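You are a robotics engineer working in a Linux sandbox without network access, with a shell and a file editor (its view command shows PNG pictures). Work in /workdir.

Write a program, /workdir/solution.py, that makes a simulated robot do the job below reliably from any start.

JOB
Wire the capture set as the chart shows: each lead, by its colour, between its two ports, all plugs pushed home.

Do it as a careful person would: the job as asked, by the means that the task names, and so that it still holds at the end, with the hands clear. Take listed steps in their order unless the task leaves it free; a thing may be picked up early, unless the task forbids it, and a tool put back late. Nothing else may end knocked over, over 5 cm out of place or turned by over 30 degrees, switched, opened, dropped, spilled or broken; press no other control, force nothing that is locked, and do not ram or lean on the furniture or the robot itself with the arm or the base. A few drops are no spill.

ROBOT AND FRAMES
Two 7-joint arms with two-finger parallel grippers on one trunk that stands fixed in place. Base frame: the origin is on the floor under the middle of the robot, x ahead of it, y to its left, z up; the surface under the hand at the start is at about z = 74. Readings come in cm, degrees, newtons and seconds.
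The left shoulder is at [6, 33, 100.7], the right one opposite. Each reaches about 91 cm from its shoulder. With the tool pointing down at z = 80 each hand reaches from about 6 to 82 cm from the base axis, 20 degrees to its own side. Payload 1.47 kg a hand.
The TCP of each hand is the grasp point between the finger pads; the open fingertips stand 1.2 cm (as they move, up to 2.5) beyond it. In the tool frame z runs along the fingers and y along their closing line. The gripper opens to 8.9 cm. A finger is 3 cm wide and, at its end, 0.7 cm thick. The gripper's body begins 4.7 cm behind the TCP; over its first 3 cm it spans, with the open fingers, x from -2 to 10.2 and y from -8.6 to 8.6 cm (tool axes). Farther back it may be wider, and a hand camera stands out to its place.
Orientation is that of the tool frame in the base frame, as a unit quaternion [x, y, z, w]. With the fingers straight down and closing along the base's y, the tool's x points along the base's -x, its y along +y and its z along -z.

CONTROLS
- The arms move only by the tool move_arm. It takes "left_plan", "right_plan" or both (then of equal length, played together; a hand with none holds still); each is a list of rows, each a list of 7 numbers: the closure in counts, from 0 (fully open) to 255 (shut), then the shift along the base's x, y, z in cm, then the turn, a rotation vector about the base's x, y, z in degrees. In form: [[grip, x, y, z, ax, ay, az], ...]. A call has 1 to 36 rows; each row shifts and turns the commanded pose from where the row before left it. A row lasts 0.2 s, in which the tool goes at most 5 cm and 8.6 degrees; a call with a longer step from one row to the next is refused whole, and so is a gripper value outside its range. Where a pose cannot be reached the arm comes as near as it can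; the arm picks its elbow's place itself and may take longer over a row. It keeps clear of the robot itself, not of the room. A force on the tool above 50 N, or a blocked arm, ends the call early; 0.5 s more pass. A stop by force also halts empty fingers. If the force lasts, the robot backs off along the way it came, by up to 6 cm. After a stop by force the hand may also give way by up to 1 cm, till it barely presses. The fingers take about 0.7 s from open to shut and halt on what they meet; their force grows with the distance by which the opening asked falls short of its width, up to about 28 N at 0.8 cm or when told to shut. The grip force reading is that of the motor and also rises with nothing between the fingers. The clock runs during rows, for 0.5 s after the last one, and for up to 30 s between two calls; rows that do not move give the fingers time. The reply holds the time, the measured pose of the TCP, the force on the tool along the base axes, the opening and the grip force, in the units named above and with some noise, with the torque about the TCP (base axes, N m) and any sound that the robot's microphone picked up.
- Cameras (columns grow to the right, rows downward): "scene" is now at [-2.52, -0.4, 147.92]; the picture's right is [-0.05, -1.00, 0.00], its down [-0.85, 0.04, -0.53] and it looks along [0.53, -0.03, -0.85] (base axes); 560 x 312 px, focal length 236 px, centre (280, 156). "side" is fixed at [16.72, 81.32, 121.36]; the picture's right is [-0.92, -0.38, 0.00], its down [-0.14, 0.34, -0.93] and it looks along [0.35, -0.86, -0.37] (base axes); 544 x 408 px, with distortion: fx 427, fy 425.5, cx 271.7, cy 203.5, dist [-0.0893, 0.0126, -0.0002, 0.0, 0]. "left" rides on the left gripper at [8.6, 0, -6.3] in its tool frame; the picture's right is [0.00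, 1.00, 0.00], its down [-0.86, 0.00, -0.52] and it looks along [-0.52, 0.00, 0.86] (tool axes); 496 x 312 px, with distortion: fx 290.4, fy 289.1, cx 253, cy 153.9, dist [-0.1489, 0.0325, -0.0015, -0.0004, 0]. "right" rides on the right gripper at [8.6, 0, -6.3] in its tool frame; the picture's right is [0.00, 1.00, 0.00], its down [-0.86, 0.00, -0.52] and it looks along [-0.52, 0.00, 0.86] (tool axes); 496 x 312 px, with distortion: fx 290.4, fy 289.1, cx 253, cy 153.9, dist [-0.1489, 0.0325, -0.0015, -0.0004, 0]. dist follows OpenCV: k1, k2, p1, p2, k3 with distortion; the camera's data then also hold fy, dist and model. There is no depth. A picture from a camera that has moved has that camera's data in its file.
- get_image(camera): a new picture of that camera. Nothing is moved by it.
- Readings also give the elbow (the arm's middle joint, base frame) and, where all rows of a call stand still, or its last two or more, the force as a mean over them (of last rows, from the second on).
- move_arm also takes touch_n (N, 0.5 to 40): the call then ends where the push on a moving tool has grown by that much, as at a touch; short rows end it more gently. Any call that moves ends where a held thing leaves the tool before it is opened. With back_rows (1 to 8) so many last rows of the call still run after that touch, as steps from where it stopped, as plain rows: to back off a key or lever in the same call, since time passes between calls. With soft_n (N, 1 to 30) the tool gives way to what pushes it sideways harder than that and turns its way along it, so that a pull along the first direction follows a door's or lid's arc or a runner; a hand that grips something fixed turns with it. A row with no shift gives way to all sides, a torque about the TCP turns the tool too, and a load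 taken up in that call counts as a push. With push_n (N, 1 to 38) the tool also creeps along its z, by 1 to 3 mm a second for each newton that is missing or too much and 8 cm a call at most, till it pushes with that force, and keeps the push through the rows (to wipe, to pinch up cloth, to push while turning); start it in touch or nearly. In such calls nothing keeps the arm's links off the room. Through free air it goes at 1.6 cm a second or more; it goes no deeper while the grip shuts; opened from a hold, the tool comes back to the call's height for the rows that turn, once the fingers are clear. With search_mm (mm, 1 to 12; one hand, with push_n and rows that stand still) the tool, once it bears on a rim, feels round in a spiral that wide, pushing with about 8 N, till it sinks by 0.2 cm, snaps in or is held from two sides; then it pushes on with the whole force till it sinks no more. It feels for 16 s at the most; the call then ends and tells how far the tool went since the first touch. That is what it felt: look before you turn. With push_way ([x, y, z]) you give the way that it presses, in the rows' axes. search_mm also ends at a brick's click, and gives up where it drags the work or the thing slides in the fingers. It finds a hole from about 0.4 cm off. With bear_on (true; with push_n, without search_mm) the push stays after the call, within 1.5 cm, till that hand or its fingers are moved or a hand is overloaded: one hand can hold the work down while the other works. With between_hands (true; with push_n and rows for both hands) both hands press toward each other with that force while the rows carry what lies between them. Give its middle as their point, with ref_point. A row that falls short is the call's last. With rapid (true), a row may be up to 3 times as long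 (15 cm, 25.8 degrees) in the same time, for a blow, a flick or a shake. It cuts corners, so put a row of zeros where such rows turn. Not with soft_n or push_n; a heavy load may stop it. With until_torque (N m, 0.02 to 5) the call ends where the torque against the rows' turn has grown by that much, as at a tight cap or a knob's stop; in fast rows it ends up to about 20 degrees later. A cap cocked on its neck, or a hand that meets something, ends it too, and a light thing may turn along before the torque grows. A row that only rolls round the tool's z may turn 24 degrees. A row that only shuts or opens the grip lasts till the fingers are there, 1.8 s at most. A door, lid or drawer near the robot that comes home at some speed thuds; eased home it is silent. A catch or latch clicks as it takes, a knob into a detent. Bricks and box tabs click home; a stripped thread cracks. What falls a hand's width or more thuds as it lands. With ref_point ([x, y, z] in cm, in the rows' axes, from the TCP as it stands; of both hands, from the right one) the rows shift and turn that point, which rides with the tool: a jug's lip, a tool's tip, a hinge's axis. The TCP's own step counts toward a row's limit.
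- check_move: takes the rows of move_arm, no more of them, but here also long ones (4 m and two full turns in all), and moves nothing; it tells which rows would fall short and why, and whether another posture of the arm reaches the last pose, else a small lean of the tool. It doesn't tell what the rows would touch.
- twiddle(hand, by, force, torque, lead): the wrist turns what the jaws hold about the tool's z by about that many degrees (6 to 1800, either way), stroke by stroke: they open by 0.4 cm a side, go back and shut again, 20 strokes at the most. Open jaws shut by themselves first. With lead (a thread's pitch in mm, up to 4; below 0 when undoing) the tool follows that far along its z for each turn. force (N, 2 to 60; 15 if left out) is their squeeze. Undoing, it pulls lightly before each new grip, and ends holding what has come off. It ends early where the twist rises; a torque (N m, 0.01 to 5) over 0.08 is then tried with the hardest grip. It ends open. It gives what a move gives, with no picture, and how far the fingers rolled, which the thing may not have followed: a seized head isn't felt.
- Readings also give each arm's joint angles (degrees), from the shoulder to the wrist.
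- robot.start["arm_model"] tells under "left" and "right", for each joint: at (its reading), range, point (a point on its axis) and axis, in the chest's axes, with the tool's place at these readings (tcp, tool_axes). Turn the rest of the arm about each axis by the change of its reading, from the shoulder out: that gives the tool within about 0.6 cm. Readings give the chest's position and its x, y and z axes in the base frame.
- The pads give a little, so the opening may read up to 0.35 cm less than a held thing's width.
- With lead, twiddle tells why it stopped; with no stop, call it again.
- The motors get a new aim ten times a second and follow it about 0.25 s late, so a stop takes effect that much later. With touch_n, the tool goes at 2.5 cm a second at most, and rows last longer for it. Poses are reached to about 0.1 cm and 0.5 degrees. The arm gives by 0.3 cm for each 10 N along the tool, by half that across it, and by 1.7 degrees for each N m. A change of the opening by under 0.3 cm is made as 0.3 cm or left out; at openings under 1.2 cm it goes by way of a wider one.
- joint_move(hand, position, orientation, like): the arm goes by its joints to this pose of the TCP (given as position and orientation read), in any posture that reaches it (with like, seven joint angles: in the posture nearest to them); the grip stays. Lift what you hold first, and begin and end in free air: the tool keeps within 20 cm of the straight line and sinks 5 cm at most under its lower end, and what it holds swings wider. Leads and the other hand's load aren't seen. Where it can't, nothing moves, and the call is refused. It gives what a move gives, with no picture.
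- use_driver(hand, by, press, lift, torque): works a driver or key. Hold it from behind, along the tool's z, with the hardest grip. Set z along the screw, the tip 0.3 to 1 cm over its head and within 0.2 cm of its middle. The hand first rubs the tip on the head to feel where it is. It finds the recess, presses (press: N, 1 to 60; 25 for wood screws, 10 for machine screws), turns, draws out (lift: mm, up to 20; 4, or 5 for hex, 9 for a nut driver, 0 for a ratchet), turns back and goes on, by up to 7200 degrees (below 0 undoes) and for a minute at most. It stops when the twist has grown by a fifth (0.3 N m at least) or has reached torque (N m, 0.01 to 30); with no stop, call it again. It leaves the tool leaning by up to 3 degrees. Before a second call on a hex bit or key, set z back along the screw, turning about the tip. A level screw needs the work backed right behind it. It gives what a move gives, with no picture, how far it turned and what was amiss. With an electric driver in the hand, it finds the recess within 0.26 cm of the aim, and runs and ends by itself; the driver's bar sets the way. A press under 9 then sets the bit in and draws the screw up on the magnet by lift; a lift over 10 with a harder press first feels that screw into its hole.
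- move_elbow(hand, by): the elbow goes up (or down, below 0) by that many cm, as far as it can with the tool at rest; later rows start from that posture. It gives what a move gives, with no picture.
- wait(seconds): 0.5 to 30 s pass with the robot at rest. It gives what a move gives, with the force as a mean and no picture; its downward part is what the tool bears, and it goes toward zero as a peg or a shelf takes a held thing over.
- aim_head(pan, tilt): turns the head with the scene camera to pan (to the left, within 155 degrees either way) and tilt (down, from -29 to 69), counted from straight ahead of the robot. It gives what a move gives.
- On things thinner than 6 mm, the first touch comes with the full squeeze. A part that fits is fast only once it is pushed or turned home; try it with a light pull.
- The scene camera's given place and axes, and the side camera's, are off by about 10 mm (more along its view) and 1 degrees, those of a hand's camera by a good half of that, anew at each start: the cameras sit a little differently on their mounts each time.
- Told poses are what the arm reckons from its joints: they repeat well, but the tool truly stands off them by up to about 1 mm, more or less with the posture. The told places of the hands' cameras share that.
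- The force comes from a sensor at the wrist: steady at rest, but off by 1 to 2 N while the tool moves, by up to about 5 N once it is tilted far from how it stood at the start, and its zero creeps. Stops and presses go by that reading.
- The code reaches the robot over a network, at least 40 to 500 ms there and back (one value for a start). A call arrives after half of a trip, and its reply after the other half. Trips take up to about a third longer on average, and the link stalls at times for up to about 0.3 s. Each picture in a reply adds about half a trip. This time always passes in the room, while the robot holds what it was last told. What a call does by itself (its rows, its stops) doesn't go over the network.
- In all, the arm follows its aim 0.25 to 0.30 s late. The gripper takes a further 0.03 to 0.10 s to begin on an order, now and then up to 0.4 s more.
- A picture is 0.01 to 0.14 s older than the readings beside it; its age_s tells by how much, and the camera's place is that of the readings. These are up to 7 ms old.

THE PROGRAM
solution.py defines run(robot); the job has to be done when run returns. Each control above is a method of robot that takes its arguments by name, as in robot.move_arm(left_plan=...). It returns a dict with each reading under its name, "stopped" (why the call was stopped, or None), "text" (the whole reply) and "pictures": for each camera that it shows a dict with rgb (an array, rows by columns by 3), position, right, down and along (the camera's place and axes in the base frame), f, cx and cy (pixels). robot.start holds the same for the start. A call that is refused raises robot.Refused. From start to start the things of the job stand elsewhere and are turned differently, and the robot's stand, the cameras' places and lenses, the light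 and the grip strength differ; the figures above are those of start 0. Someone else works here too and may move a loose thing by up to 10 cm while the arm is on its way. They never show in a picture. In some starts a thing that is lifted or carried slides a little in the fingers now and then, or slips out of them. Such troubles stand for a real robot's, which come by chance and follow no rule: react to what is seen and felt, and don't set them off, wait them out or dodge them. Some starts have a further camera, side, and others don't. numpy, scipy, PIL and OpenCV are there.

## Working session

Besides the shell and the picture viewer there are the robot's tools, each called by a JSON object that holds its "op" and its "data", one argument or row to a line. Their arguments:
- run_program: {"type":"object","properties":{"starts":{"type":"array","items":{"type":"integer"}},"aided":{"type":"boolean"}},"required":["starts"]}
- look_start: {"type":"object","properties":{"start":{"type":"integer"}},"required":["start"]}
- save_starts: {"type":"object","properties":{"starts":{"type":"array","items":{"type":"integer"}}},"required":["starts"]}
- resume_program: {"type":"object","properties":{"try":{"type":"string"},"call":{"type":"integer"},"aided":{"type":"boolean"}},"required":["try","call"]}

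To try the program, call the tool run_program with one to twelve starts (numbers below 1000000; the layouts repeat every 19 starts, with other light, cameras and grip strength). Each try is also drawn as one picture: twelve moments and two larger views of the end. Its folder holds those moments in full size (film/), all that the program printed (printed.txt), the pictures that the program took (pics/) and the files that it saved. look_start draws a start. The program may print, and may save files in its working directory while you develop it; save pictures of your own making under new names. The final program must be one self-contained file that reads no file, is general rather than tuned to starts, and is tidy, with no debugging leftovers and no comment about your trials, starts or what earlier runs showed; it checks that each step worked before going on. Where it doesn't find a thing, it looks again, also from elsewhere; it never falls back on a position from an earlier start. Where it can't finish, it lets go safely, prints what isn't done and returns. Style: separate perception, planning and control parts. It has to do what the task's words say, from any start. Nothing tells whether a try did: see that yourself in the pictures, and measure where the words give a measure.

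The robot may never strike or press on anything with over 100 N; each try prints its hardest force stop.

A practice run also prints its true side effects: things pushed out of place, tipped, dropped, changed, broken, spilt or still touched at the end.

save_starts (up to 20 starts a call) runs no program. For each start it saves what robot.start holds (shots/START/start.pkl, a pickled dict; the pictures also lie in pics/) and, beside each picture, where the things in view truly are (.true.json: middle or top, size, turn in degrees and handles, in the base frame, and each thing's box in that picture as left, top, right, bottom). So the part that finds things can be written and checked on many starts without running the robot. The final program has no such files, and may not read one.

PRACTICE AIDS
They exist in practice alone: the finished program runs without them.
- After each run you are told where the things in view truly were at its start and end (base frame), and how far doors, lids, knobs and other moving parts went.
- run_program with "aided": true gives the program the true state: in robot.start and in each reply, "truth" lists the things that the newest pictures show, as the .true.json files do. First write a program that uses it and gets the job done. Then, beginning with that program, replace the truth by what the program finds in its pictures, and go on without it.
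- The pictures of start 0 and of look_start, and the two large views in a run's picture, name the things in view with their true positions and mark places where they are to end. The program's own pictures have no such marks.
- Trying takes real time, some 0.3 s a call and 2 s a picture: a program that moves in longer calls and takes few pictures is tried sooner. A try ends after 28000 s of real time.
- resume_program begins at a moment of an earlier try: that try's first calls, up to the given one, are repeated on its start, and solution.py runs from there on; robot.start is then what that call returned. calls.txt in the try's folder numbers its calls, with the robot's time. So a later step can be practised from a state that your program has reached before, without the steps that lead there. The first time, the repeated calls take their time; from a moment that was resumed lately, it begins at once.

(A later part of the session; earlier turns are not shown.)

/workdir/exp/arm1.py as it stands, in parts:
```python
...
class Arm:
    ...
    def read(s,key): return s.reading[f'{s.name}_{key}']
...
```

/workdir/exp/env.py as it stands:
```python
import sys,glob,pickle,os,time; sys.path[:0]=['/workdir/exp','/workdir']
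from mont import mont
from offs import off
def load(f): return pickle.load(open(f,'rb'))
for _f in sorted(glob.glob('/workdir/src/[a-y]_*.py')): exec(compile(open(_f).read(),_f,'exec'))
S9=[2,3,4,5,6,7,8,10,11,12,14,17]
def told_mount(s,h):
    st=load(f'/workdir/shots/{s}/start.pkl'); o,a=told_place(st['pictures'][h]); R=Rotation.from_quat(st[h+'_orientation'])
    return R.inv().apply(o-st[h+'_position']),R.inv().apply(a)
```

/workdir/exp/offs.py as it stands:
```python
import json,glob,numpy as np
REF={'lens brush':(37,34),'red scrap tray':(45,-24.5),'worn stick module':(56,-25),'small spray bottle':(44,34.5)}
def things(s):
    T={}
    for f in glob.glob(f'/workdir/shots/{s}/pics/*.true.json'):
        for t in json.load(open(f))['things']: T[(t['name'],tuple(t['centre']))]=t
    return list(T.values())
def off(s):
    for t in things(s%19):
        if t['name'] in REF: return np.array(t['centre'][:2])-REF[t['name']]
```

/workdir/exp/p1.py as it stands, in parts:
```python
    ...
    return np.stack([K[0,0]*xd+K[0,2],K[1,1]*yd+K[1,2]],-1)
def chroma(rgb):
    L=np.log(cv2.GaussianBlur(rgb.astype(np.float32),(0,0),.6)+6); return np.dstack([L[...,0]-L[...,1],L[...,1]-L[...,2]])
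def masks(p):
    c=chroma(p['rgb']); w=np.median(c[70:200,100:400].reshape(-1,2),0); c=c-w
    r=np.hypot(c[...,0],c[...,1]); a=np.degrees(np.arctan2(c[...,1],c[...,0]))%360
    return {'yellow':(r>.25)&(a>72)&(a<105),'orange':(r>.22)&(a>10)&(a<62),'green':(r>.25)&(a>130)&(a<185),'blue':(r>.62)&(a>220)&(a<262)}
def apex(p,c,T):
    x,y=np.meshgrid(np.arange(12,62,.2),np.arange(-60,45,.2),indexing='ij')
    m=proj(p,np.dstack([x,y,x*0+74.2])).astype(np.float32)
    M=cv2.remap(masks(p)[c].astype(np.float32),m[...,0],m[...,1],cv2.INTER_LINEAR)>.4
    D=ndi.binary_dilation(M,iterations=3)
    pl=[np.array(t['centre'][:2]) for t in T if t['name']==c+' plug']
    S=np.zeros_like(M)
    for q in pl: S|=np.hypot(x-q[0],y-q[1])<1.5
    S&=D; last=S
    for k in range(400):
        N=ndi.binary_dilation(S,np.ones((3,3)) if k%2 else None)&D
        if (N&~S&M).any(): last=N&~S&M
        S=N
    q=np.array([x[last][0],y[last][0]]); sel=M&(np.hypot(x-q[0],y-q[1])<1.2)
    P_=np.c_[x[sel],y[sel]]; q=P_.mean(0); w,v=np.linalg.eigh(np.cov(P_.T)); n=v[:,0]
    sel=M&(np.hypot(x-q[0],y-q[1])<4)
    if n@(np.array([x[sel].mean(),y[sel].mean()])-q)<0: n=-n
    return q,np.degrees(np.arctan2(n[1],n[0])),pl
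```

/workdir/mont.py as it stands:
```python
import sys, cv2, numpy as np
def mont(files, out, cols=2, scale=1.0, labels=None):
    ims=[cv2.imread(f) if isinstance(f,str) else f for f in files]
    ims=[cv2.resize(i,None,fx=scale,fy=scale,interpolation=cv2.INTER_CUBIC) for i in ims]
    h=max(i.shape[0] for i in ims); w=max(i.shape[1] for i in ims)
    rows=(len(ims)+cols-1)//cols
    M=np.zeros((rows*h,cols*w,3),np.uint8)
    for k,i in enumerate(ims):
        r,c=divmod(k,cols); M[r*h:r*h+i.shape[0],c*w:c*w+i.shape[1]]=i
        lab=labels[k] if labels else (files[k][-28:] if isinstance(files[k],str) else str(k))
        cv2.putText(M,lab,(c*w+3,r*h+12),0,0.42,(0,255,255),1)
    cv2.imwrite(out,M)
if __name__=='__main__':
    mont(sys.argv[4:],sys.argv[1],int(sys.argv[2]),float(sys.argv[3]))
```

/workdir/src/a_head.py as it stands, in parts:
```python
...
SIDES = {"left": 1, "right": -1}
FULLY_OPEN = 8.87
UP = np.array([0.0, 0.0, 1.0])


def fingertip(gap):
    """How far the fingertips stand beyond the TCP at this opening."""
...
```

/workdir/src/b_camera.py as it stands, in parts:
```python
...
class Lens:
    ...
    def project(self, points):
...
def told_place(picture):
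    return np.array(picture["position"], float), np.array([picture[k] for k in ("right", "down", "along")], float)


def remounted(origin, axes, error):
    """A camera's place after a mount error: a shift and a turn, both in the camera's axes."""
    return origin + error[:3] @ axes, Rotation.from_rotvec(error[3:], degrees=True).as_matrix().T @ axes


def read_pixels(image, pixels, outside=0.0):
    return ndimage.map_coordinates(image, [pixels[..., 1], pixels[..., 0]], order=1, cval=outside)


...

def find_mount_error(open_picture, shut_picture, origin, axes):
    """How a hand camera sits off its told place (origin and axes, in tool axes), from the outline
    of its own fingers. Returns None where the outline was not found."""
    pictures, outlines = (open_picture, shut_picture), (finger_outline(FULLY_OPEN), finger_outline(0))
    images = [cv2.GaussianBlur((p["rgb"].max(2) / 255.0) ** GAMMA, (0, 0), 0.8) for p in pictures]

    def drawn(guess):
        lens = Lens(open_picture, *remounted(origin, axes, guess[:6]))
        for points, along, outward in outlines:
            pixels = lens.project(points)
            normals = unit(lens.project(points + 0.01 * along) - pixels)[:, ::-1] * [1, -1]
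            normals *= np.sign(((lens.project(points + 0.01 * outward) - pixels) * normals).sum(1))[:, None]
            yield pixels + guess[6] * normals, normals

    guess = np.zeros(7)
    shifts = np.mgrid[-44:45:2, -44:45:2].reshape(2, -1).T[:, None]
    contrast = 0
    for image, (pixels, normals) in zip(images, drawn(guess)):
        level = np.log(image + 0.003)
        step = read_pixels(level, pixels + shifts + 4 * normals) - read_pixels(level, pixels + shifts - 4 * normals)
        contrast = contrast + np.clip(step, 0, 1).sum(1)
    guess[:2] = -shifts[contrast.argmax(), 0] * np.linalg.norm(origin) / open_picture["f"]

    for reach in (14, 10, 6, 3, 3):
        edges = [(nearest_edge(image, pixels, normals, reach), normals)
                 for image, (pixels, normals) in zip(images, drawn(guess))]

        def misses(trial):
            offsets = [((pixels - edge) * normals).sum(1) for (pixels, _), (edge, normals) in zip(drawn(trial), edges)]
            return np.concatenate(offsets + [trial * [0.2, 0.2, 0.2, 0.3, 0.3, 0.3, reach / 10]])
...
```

```bash
cd /workdir; python3 - <<'EOF'
exec(open('/workdir/exp/env.py').read())
A=np.array([np.r_[told_mount(s,h)[0],told_mount(s,h)[1][2]] for s in range(19) for h in SIDES]); print(A.mean(0).round(4),A.std(0).round(4))
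for s in range(19):
    st=load(f'shots/{s}/start.pkl'); print(s,[(c,p['rgb'].shape[:2],p['f']) for c,p in st['pictures'].items()][:4]) if s<4 else 0
print({(c,p['rgb'].shape[:2],p['f'],p['cx']) for s in range(19) for c,p in load(f'shots/{s}/start.pkl')['pictures'].items() if c in SIDES})
EOF
python3 - <<'EOF'
import re
s=open('/workdir/src/a_head.py').read()
s=s.replace('UP = np.array([0.0, 0.0, 1.0])\n','''UP = np.array([0.0, 0.0, 1.0])
CAMERA_ORIGIN = np.array([8.62, 0.0, -6.33])
CAMERA_AXES = np.array([[0.0, 1.0, 0.0], [-0.8554, 0.0, -0.518], [-0.518, 0.0, 0.8554]])
''')
open('/workdir/src/a_head.py','w').write(s)
s=open('/workdir/src/b_camera.py').read()
s=s.replace('''def find_mount_error(open_picture, shut_picture, origin, axes):
    """How a hand camera sits off its told place (origin and axes, in tool axes), from the outline
    of its own fingers. Returns None where the outline was not found."""''','''def find_mount_error(open_picture, shut_picture):
    """How a hand camera sits off its told place, from the outline of its own fingers; None where
    the outline was not found."""''').replace('remounted(origin, axes, guess[:6])','remounted(CAMERA_ORIGIN, CAMERA_AXES, guess[:6])').replace('np.linalg.norm(origin) / open','np.linalg.norm(CAMERA_ORIGIN) / open')
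s+='''def chroma(rgb):
    """Two colour ratios that do not change with brightness."""
    level = np.log(cv2.GaussianBlur(rgb.astype(np.float32), (0, 0), 0.6) + 6)
    return np.dstack([level[..., 0] - level[..., 1], level[..., 1] - level[..., 2]])


class View(Lens):
    """A picture, taken from its true place, with its colours counted from the bench top's."""

    def __init__(self, picture, mount_error, bench_chroma):
        super().__init__(picture, *remounted(*told_place(picture), mount_error))
        self.rgb = picture["rgb"]
        self.tint = chroma(self.rgb) - bench_chroma
        self.level = np.log(self.rgb.mean(2, dtype=np.float32) + 10)

    def sample(self, image, points, outside=0.0):
        return read_pixels(image, self.project(points), outside)

    def sees(self, points, margin=4):
        pixels = self.project(points)
        return ((pixels > margin) & (pixels < np.array(self.rgb.shape[1::-1]) - 1 - margin)).all(-1)


'''
open('/workdir/src/b_camera.py','w').write(s)
EOF
cat > src/c_ports.py <<'EOF'
# ======================================================================================
# Perception: the ports and the chart
# ======================================================================================


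@dataclass
class Port:
    place: np.ndarray
    is_round: bool


def face_grid(x, ys, zs):
    y, z = np.meshgrid(ys, zs)
    return np.dstack([np.full_like(y, x), y, z])


def find_face(views, table, candidates):
    """The x of the devices' fronts: the upright plane on which neighbouring views agree best."""
    details = [ndimage.gaussian_filter(v.level, 0.8) - ndimage.gaussian_filter(v.level, 3) for v in views]
    heights = table + np.arange(0.5, 5.5, 0.08)

    def agreement(x):
        total = 0.0
        for (a, first), (b, second) in itertools.pairwise(zip(views, details)):
            grid = face_grid(x, (a.origin[1] + b.origin[1]) / 2 + np.arange(-9, 9, 0.08), heights)
            p, q = (np.diff(view.sample(image, grid), axis=1) for view, image in ((a, first), (b, second)))
            total += (p * q).sum() / np.sqrt((p * p).sum() * (q * q).sum() + 1e-9)
        return total

    rough = max(candidates, key=agreement)
    return float(max(rough + np.arange(-0.2, 0.21, 0.04), key=agreement))


def port_likeness(face, scale, half_width, is_round):
    """For each point of a picture of the fronts: the share of its surroundings that is explained by
    a dark hole with a light rim."""
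    z, y = np.mgrid[-0.75:0.751:1 / scale, -half_width - 0.7:half_width + 0.701:1 / scale]
    y -= y.mean()
    outside = np.hypot(y, z) - half_width if is_round else np.maximum(np.abs(y) - half_width, np.abs(z) - 0.27)
    hole, rim = (ndimage.gaussian_filter(m.astype(float), 0.08 * scale) for m in (outside < 0, abs(outside - 0.06) < 0.06))
    basis = np.linalg.qr(np.stack([p.ravel() for p in (np.ones_like(y), y, z, rim - hole, rim + hole)], 1))[0]
    parts = [cv2.filter2D(face, -1, column.reshape(y.shape)) for column in basis.T]
    spread = cv2.filter2D(face * face, -1, np.ones_like(y)) - sum(part ** 2 for part in parts[:3])
    right_way = parts[3] * np.sign(basis[:, 3] @ (rim - hole).ravel()) > 0
    return right_way * (parts[3] ** 2 + parts[4] ** 2) / (spread + 1e-4 * y.size)


def find_ports(views, face_x, table, count):
    """The row of ports on the devices' fronts, from left to right; None unless that many show."""
    scale = 20
    stands = [view.origin[1] for view in views]
    ys = np.arange(max(stands) + 14, min(stands) - 14, -1 / scale)
    zs = table + np.arange(0.5, 6.0, 1 / scale)
    grid = face_grid(face_x, ys, zs)
    weights = [view.sees(grid) * np.exp(-((ys - view.origin[1]) / 7) ** 2) + 1e-9 for view in views]
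    face = sum(w * view.sample(view.level, grid) for w, view in zip(weights, views)) / sum(weights)
    face = ndimage.gaussian_filter(face, 0.05 * scale)

    shapes = [(0.2, True), (0.66, False), (0.76, False)]
    likeness = np.array([port_likeness(face, scale, *shape) for shape in shapes])
    best = likeness.max(0)
    peaks = np.argwhere((best == ndimage.maximum_filter(best, (scale, 2 * scale))) & (best > 0.3))
    rows = [sorted((tuple(p) for p in peaks if abs(p[0] - row) <= 0.2 * scale), key=lambda p: -best[p])[:count]
            for row in peaks[:, 0]]
    row = max(rows, key=lambda found: sum(best[p] for p in found), default=[])
    if len(row) < count:
        return None
    DEBUG.append((face, best, row, peaks))
    height = np.mean([zs[p[0]] for p in row])
    return [Port(np.array([face_x, ys[p[1]], height]), shapes[likeness[:, p[0], p[1]].argmax()][1])
            for p in sorted(row, key=lambda p: p[1])]


CHART_HUES = {"orange": (5, 56), "yellow": (62, 95), "green": (115, 175), "blue": (210, 265)}


def read_chart(picture):
    """For each colour, the numbers of its two ports, counted from the left; None if unreadable.
    The chart draws each lead as a bracket that hangs from its two ports."""
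    rgb = picture["rgb"] if picture["down"][2] < 0 else picture["rgb"][::-1, ::-1]
    tint = chroma(rgb)
    light = rgb.min(2) > np.percentile(rgb.min(2), 50)
    tint -= np.median(tint[light], axis=0)
    strong = np.linalg.norm(tint, axis=2) > 0.5
    hue = np.degrees(np.arctan2(tint[..., 1], tint[..., 0])) % 360
    paper = ndimage.uniform_filter((np.linalg.norm(tint, axis=2) < 0.2) * 1.0, 21) > 0.4

    ends = []
    for colour, (low, high) in CHART_HUES.items():
        line = strong & paper & (hue > low) & (hue < high)
        line = ndimage.binary_opening(line, np.ones((2, 2)))
        labels, found = ndimage.label(ndimage.binary_dilation(line, iterations=5))
        if not found:
            return None
        v, u = np.nonzero(line & (labels == 1 + np.bincount(labels[line])[1:].argmax()))
        upper = v < np.percentile(v, 20)
        middle = (u[upper].min() + u[upper].max()) / 2
        for side in (u < middle, u >= middle):
            if not side.any():
                return None
            top = side & (v <= v[side].min() + 3)
            ends.append((u[top].mean(), v[top].mean(), colour))
    ends.sort()
    u, v = np.array([end[:2] for end in ends]).T
    if np.diff(u).min() < 5 or np.abs(np.polyval(np.polyfit(u, v, 1), u) - v).max() > 6:
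        return None
    return {colour: [k for k, end in enumerate(ends) if end[2] == colour] for colour in CHART_HUES}


EOF
cat > /tmp/c.py <<'EOF'
exec(open('/workdir/exp/env.py').read())
PY=np.array((28.45,23.6,17.5,13.3,9.1,4.9,-4.3,-14.5))
for GAMMA in (1.0,1.6,2.2):
    R=[]; DEBUG=[]; M={}
    for s in S9:
        ox,oy=off(s)
        for h in 'lr':
            L=lambda n:load(f'runs/009_start{s}/{h}{n}.pkl')
            m=M[s,h]=find_mount_error(L('cal0'),L('cal2'))
            if m is None: print('no mount',s,h); continue
            V=[View(L('port%d'%k),m,0) for k in range(4)]
            t=time.time(); x=find_face(V,74,np.arange(46,68,.2)); t1=time.time()-t; P=find_ports(V,x,74,8)
            if P is None: print('none',s,h); continue
            dy=np.array([p.place[1] for p in P])-PY-oy; f,b,row,pk=DEBUG[-1]
            R.append([x-55-ox,dy.mean(),np.abs(dy-dy.mean()).max(),P[0].place[2],min(b[p] for p in row),max([b[tuple(p)] for p in pk if tuple(p) not in row and abs(p[0]-row[0][0])<8]+[0])])
            if GAMMA==1:
                ch=read_chart(L('chart'))
                print(s,h,np.round(R[-1],2),''.join('o' if p.is_round else '-' for p in P),'%.1f %.1f'%(t1,time.time()-t), ch=={'orange':[0,2],'blue':[1,3],'yellow':[4,6],'green':[5,7]} or ch)
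    print(GAMMA,np.mean(R,0).round(3),np.std(R,0).round(3))
    pickle.dump(M,open('exp/mounts%.1f.pkl'%GAMMA,'wb'))
EOF
python3 /tmp/c.py
```

```text
[ 8.6258e+00  3.7000e-03 -6.3471e+00 -5.1730e-01  0.0000e+00  8.5580e-01] [0.0223 0.024  0.0229 0.0006 0.0013 0.0004]
0 [('scene', (312, 560), 235.5), ('right', (312, 496), 290.4), ('left', (312, 496), 290.4), ('side', (408, 544), 427.0)]
1 [('scene', (312, 560), 211.8), ('right', (312, 496), 290.4), ('left', (312, 496), 290.4), ('side', (408, 544), 502.0)]
2 [('scene', (312, 560), 236.8), ('right', (312, 496), 290.4), ('left', (312, 496), 290.4), ('side', (408, 544), 502.0)]
3 [('scene', (312, 560), 214.9), ('right', (312, 496), 290.4), ('left', (312, 496), 290.4), ('side', (408, 544), 502.0)]
{('left', (312, 496), 290.4, 253.0), ('right', (312, 496), 290.4, 253.0)}
2 l [ 1.200e-01 -0.000e+00  4.000e-02  7.694e+01  9.200e-01  4.700e-01] -----o-o 0.5 0.8 True
2 r [2.00e-01 6.00e-02 4.00e-02 7.69e+01 8.90e-01 4.40e-01] -----o-o 0.5 0.8 True
3 l [8.000e-02 0.000e+00 4.000e-02 7.688e+01 8.400e-01 4.400e-01] -----o-o 0.5 0.8 None
3 r [ 2.400e-01 -5.000e-02  6.000e-02  7.688e+01  9.000e-01  3.700e-01] -----o-o 0.6 0.8 None
4 l [ 1.60e-01 -5.00e-02  4.00e-02  7.69e+01  8.40e-01  3.40e-01] -----o-o 0.5 0.8 True
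4 r [ 2.000e-01 -1.000e-01  3.000e-02  7.693e+01  8.600e-01  3.800e-01] -----o-o 0.5 0.8 True
5 l [2.800e-01 4.000e-02 4.000e-02 7.704e+01 8.600e-01 3.600e-01] -----o-o 0.5 0.7 True
5 r [ 1.600e-01 -6.000e-02  4.000e-02  7.685e+01  8.100e-01  5.400e-01] -----o-o 0.5 0.8 None
6 l [8.000e-02 3.000e-02 4.000e-02 7.689e+01 8.700e-01 4.100e-01] -----o-o 0.5 0.7 True
6 r [ 1.600e-01 -4.000e-02  0.000e+00  7.685e+01  8.800e-01  5.700e-01] -----o-o 0.5 0.7 True
7 l [ 1.600e-01 -1.100e-01  4.000e-02  7.694e+01  8.300e-01  4.700e-01] -----o-o 0.5 0.7 None
7 r [ 1.600e-01 -6.000e-02  4.000e-02  7.689e+01  8.300e-01  3.600e-01] -----o-o 0.5 0.7 None
8 l [2.000e-01 1.000e-02 5.000e-02 7.695e+01 8.700e-01 4.500e-01] -----o-o 0.5 0.7 True
8 r [1.200e-01 3.000e-02 4.000e-02 7.686e+01 9.000e-01 3.500e-01] -----o-o 0.5 0.8 True
10 l [1.200e-01 8.000e-02 4.000e-02 7.694e+01 9.100e-01 3.700e-01] -----o-o 0.5 0.8 True
10 r [ 1.200e-01 -1.000e-02  4.000e-02  7.684e+01  8.500e-01  5.100e-01] -----o-o 0.6 0.8 True
11 l [1.600e-01 4.000e-02 4.000e-02 7.696e+01 9.000e-01 3.600e-01] -----o-o 0.5 0.8 True
11 r [ 8.000e-02 -3.000e-02  3.000e-02  7.682e+01  8.800e-01  4.400e-01] -----o-o 0.5 0.7 None
12 l [2.000e-01 6.000e-02 5.000e-02 7.695e+01 8.600e-01 3.800e-01] -----o-o 0.5 0.8 True
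12 r [ 0.08 -0.11  0.08 76.84  0.85  0.39] -----o-o 0.5 0.8 True
14 l [ 1.600e-01 -2.000e-02  4.000e-02  7.693e+01  7.400e-01  4.400e-01] -----o-o 0.5 0.7 True
14 r [ 4.000e-02 -1.000e-02  5.000e-02  7.683e+01  8.900e-01  5.500e-01] -----o-o 0.5 0.7 None
17 l [1.600e-01 1.000e-02 4.000e-02 7.695e+01 8.500e-01 4.300e-01] -----o-o 0.5 0.7 True
17 r [8.000e-02 9.000e-02 4.000e-02 7.683e+01 8.600e-01 3.900e-01] -----o-o 0.5 0.7 None
1.0 [ 1.47e-01 -8.00e-03  4.20e-02  7.69e+01  8.61e-01  4.24e-01] [0.056 0.055 0.013 0.054 0.037 0.065]
no mount 8 r
no mount 12 r
1.6 [ 1.4900e-01 -5.0000e-03  4.1000e-02  7.6906e+01  8.5700e-01  4.2800e-01] [0.057 0.054 0.012 0.055 0.031 0.065]
no mount 12 r
2.2 [ 1.5000e-01 -3.0000e-03  3.6000e-02  7.6906e+01  8.5900e-01  4.2500e-01] [0.057 0.055 0.013 0.053 0.034 0.066]
```

```bash
cd /workdir; grep -E "^9 " runs/007_start*/printed.txt | cut -c1-420; grep -A1 -E "^\[\('" runs/007_start9/printed.txt | cut -c1-210 | head -24; cat > /tmp/c.py <<'EOF'
exec(open('/workdir/exp/env.py').read())
L=[]
for s,h in ((3,'l'),(5,'r'),(7,'l'),(11,'r'),(14,'r'),(17,'r')):
    p=load(f'runs/009_start{s}/{h}chart.pkl'); rgb=p['rgb'][::-1,::-1]; tint=chroma(rgb); light = rgb.min(2) > np.percentile(rgb.min(2), 50); tint -= np.median(tint[light], axis=0)
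    r=np.linalg.norm(tint,axis=2); hue=np.degrees(np.arctan2(tint[...,1],tint[...,0]))%360
    o=rgb.copy()
    for (c,(lo,hi)),col in zip(CHART_HUES.items(),((255,0,0),(255,255,0),(0,255,0),(0,0,255))): o[(r>.5)&(hue>lo)&(hue<hi)]=col
    L.append(o[...,::-1])
mont(L,'v/a.png',3,1)
EOF
python3 /tmp/c.py
```

```text
runs/007_start1/printed.txt:9 [('or', 53.9, 28.4, 77.3, 1.0, 87), ('or', 53.0, 17.5, 74.5, -3.0, 90), ('bl', 53.9, 13.3, 77.3, 0.0, 86), ('bl', 43.1, 1.5, 74.6, -61.0, 90), ('ye', 32.2, -40.3, 99.3, -46.0, 20), ('ye', 29.3, -42.9, 101.2, -8.0, 14), ('gr', 54.2, 4.9, 77.2, 0.0, 90), ('gr', 54.2, -14.4, 77.2, -1.0, 90)]
runs/007_start9/printed.txt:9 [('or', 53.9, 28.4, 77.1, -1.0, 93), ('or', 53.9, 17.5, 77.3, 0.0, 88), ('bl', 53.4, 23.6, 77.3, 0.0, 87), ('bl', 52.3, 12.9, 74.8, -10.0, 78), ('ye', 43.1, 17.8, 75.0, -30.0, 90), ('ye', 48.2, 24.2, 75.0, 130.0, 90), ('gr', 53.6, 5.0, 77.2, -2.0, 91), ('gr', 54.2, -14.5, 77.2, -1.0, 90)]
[('yellow plug', [47.3, 22.4, 74.7], -26.0, 85, [73.9, 75.4]), ('yellow plug', [52.6, -4.2, 77.3], -90.0, 90, [76.7, 77.9])]
t 36.3 pos [52.8, -4.4, 79.8] F [-2.4, -0.1, 0.7] M [0.0, -0.08, -0.01] gap 2.09 gf 25.8 stopped stopped in row 3 (left hand): it sank and bears again, or is held from two sides; the commanded pose is now the m
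--
[('yellow plug', [52.5, 9.2, 77.4], -90.0, 86, [76.7, 78.2]), ('yellow plug', [53.9, -4.3, 77.3], -91.0, 87, [76.6, 78.0])]
t 72.9 pos [52.77, 9.08, 80.06] F [-0.1, -0.8, -1.4] M [-0.06, -0.1, -0.04] gap 2.09 gf 25.9 stopped stopped in row 3 (left hand): it sank and bears again, or is held from two sides; the commanded pose is now t
--
[('orange plug', [52.6, 28.4, 77.3], -90.0, 90, [76.7, 77.9]), ('orange plug', [50.6, 3.3, 74.5], -150.0, 90, [74.0, 75.1])]
t 114.3 pos [52.9, 28.35, 79.88] F [-2.3, -0.2, -0.4] M [0.01, -0.09, 0.0] gap 1.68 gf 25.9 stopped stopped in row 3 (left hand): it sank and bears again, or is held from two sides; the commanded pose is now th
--
[('orange plug', [53.9, 28.4, 77.3], -90.0, 87, [76.6, 77.9]), ('orange plug', [52.8, 17.6, 77.2], -90.0, 90, [76.7, 77.8])]
t 150.0 pos [52.93, 17.48, 80.09] F [-3.1, -0.2, 1.2] M [0.02, -0.18, 0.01] gap 1.68 gf 25.6 stopped stopped in row 3 (left hand): it sank and bears again, or is held from two sides; the commanded pose is now t
--
[('green plug', [44.6, 4.5, 74.6], -37.0, 87, [73.9, 75.3]), ('green plug', [52.4, -14.5, 77.4], -90.0, 91, [76.8, 78.1])]
t 189.2 pos [52.74, -14.44, 79.66] F [-0.8, 0.5, -0.6] M [-0.02, 0.03, -0.01] gap 1.2 gf 25.8 stopped stopped in row 3 (right hand): it sank and bears again, or is held from two sides; the commanded pose is now
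--
[('green plug', [52.3, 5.0, 77.4], -90.0, 87, [76.7, 78.1]), ('green plug', [54.2, -14.5, 77.2], -90.0, 89, [76.6, 77.8])]
t 240.9 pos [52.22, 5.06, 79.69] F [-3.6, -2.6, -12.0] M [0.02, 0.16, -0.04] gap 1.2 gf 26.2 stopped None {'the left tool went since the first touch': [0.49, 0.18, 0.09]}
--
[('blue plug', [52.7, 23.6, 77.1], -94.0, 91, [76.2, 78.0]), ('blue plug', [53.2, -1.2, 74.8], -137.0, 79, [73.8, 75.8])]
t 288.1 pos [52.57, 23.53, 80.53] F [-3.0, -0.2, 2.0] M [0.01, -0.07, 0.0] gap 2.16 gf 26.1 stopped stopped in row 3 (left hand): it sank and bears again, or is held from two sides; the commanded pose is now th
--
[('blue plug', [53.4, 23.5, 77.3], -88.0, 86, [76.6, 78.0]), ('blue plug', [52.9, 13.4, 77.6], -90.0, 81, [76.7, 78.5])]
t 335.7 pos [52.32, 13.34, 80.15] F [-2.6, 0.2, 0.9] M [0.04, -0.06, 0.0] gap 2.11 gf 25.8 stopped stopped in row 3 (left hand): it sank and bears again, or is held from two sides; the commanded pose is now the
```

View /workdir/v/a.png

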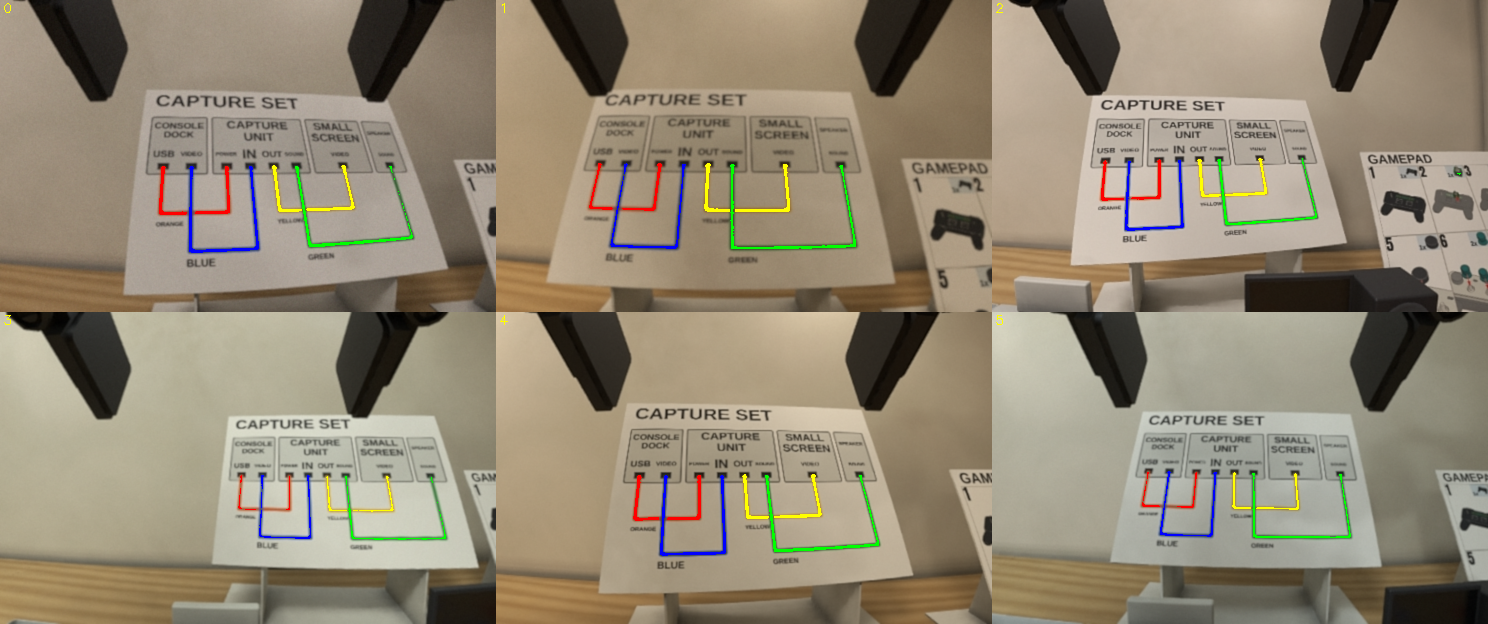

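```bash
cd /workdir; python3 - <<'EOF'
s=open('/workdir/src/c_ports.py').read()
s=s.replace('''        line = ndimage.binary_opening(line, np.ones((2, 2)))
''','').replace('axis=2) > 0.5','axis=2) > 0.42').replace('< 0.2) * 1.0, 21) > 0.4','< 0.25) * 1.0, 31) > 0.4')
open('/workdir/src/c_ports.py','w').write(s)
s=open('/workdir/src/b_camera.py').read()
s=s.replace('cv2.GaussianBlur((p["rgb"].max(2) / 255.0) ** GAMMA, (0, 0), 0.8)','cv2.GaussianBlur(p["rgb"].max(2).astype(float), (0, 0), 0.8)').replace('np.log(image + 0.003)','np.log(image + 10)').replace('np.clip(step, 0, 1)','np.clip(step, 0, 0.5)')
open('/workdir/src/b_camera.py','w').write(s)
s=open('/workdir/src/a_head.py').read()
s=s.replace('[8.62, 0.0, -6.33]','[8.63, 0.0, -6.35]').replace('[-0.8554, 0.0, -0.518], [-0.518, 0.0, 0.8554]','[-0.8558, 0.0, -0.5173], [-0.5173, 0.0, 0.8558]')
open('/workdir/src/a_head.py','w').write(s)
EOF
cat > /tmp/c.py <<'EOF'
exec(open('/workdir/exp/env.py').read())
M={}; W={}
for s in S9:
    for h in 'lr':
        L=lambda n:load(f'runs/009_start{s}/{h}{n}.pkl')
        ch=read_chart(L('chart')); M[s,h]=find_mount_error(L('cal0'),L('cal2'))
        if ch!={'orange':[0,2],'blue':[1,3],'yellow':[4,6],'green':[5,7]} or M[s,h] is None: print(s,h,ch,M[s,h])
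        x,y=np.meshgrid(np.arange(30,44,.3),np.arange(-20,20,.3)); X=np.dstack([x,y,x*0+74])
        w=[]
        for n in ('cal0','cal2','sur0','sur1'):
            v=View(L(n),M[s,h],0); w.append([np.median(v.sample(i,X)) for i in (v.tint[...,0],v.tint[...,1],v.level)])
        W[s,h]=np.array(w[1][:2]); 
        if s<6: print(s,h,np.round(w,2).tolist())
pickle.dump((M,W),open('exp/mounts.pkl','wb'))
import matplotlib; matplotlib.use('Agg'); import matplotlib.pyplot as plt
fig,ax=plt.subplots(1,3,figsize=(18,7))
for s in S9:
    ox,oy=off(s)
    for h in 'lr':
        v=View(load(f'runs/009_start{s}/{h}sur1.pkl'),M[s,h],W[s,h])
        x,y=np.meshgrid(np.arange(17,56,.2)+ox,np.arange(-30,42,.2)+oy); uv=v.project(np.dstack([x,y,x*0+74])).reshape(-1,2); uv=uv[(uv>0).all(1)&(uv<[495,311]).all(1)].round().astype(int)
        t=v.tint[uv[:,1],uv[:,0]]; c=v.rgb[uv[:,1],uv[:,0]]; l=np.log(c.max(1)+6.); l-=np.median(l); k=np.nonzero(np.hypot(*t.T)>.1)[0][::7]
        col=np.clip(c[k]/np.median(c.max(1))*.7,0,1)
        ax[0].scatter(t[k,0],t[k,1],c=col,s=1); hue=np.degrees(np.arctan2(t[k,1],t[k,0])); hue=(hue+60)%360-60
        ax[1].scatter(hue,np.hypot(*t[k].T),c=col,s=1); kk=np.hypot(*t[k].T)>.2; ax[2].scatter(hue[kk],l[k][kk],c=col[kk],s=1)
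for a in ax: a.grid()
plt.tight_layout(); plt.savefig('v/a.png')
EOF
python3 /tmp/c.py
```

```text
2 l [[0.17000000178813934, 0.3700000047683716, 4.840000152587891], [0.1599999964237213, 0.3700000047683716, 4.800000190734863], [0.17000000178813934, 0.3700000047683716, 4.829999923706055], [0.1599999964237213, 0.3700000047683716, 4.860000133514404]]
2 r [[0.2199999988079071, 0.4099999964237213, 4.710000038146973], [0.2199999988079071, 0.4000000059604645, 4.630000114440918], [0.2199999988079071, 0.4000000059604645, 4.78000020980835], [0.2199999988079071, 0.4000000059604645, 4.71999979019165]]
3 l [[0.23000000417232513, 0.3499999940395355, 4.510000228881836], [0.2199999988079071, 0.3400000035762787, 4.619999885559082], [0.23000000417232513, 0.3400000035762787, 4.659999847412109], [0.23000000417232513, 0.3499999940395355, 4.619999885559082]]
3 r [[0.20999999344348907, 0.3499999940395355, 4.519999980926514], [0.20000000298023224, 0.3499999940395355, 4.510000228881836], [0.20999999344348907, 0.3499999940395355, 4.650000095367432], [0.20999999344348907, 0.3499999940395355, 4.53000020980835]]
4 l [[0.23999999463558197, 0.38999998569488525, 4.699999809265137], [0.23999999463558197, 0.3799999952316284, 4.730000019073486], [0.23999999463558197, 0.38999998569488525, 4.690000057220459], [0.23999999463558197, 0.38999998569488525, 4.760000228881836]]
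4 r [[0.20000000298023224, 0.3700000047683716, 4.610000133514404], [0.20000000298023224, 0.3700000047683716, 4.579999923706055], [0.20000000298023224, 0.3700000047683716, 4.639999866485596], [0.20000000298023224, 0.3700000047683716, 4.639999866485596]]
5 l [[0.25, 0.4300000071525574, 4.619999885559082], [0.25, 0.4300000071525574, 4.599999904632568], [0.25, 0.4399999976158142, 4.699999809265137], [0.25999999046325684, 0.4399999976158142, 4.630000114440918]]
5 r [[0.27000001072883606, 0.4300000071525574, 4.630000114440918], [0.27000001072883606, 0.4300000071525574, 4.53000020980835], [0.27000001072883606, 0.4300000071525574, 4.610000133514404], [0.27000001072883606, 0.4300000071525574, 4.579999923706055]]
8 r {'orange': [0, 2], 'yellow': [4, 6], 'green': [5, 7], 'blue': [1, 3]} NoneTraceback (most recent call last):
  File "/tmp/c.py", line 11, in <module>
    v=View(L(n),M[s,h],0); w.append([np.median(v.sample(i,X)) for i in (v.tint[...,0],v.tint[...,1],v.level)])
  File "/workdir/src/b_camera.py", line 120, in __init__
    super().__init__(picture, *remounted(*told_place(picture), mount_error))
                               ~~~~~~~~~^^^^^^^^^^^^^^^^^^^^^^^^^^^^^^^^^^^
  File "/workdir/src/b_camera.py", line 38, in remounted
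    return origin + error[:3] @ axes, Rotation.from_rotvec(error[3:], degrees=True).as_matrix().T @ axes
                    ~~~~~^^^^
TypeError: 'NoneType' object is not subscriptable
```

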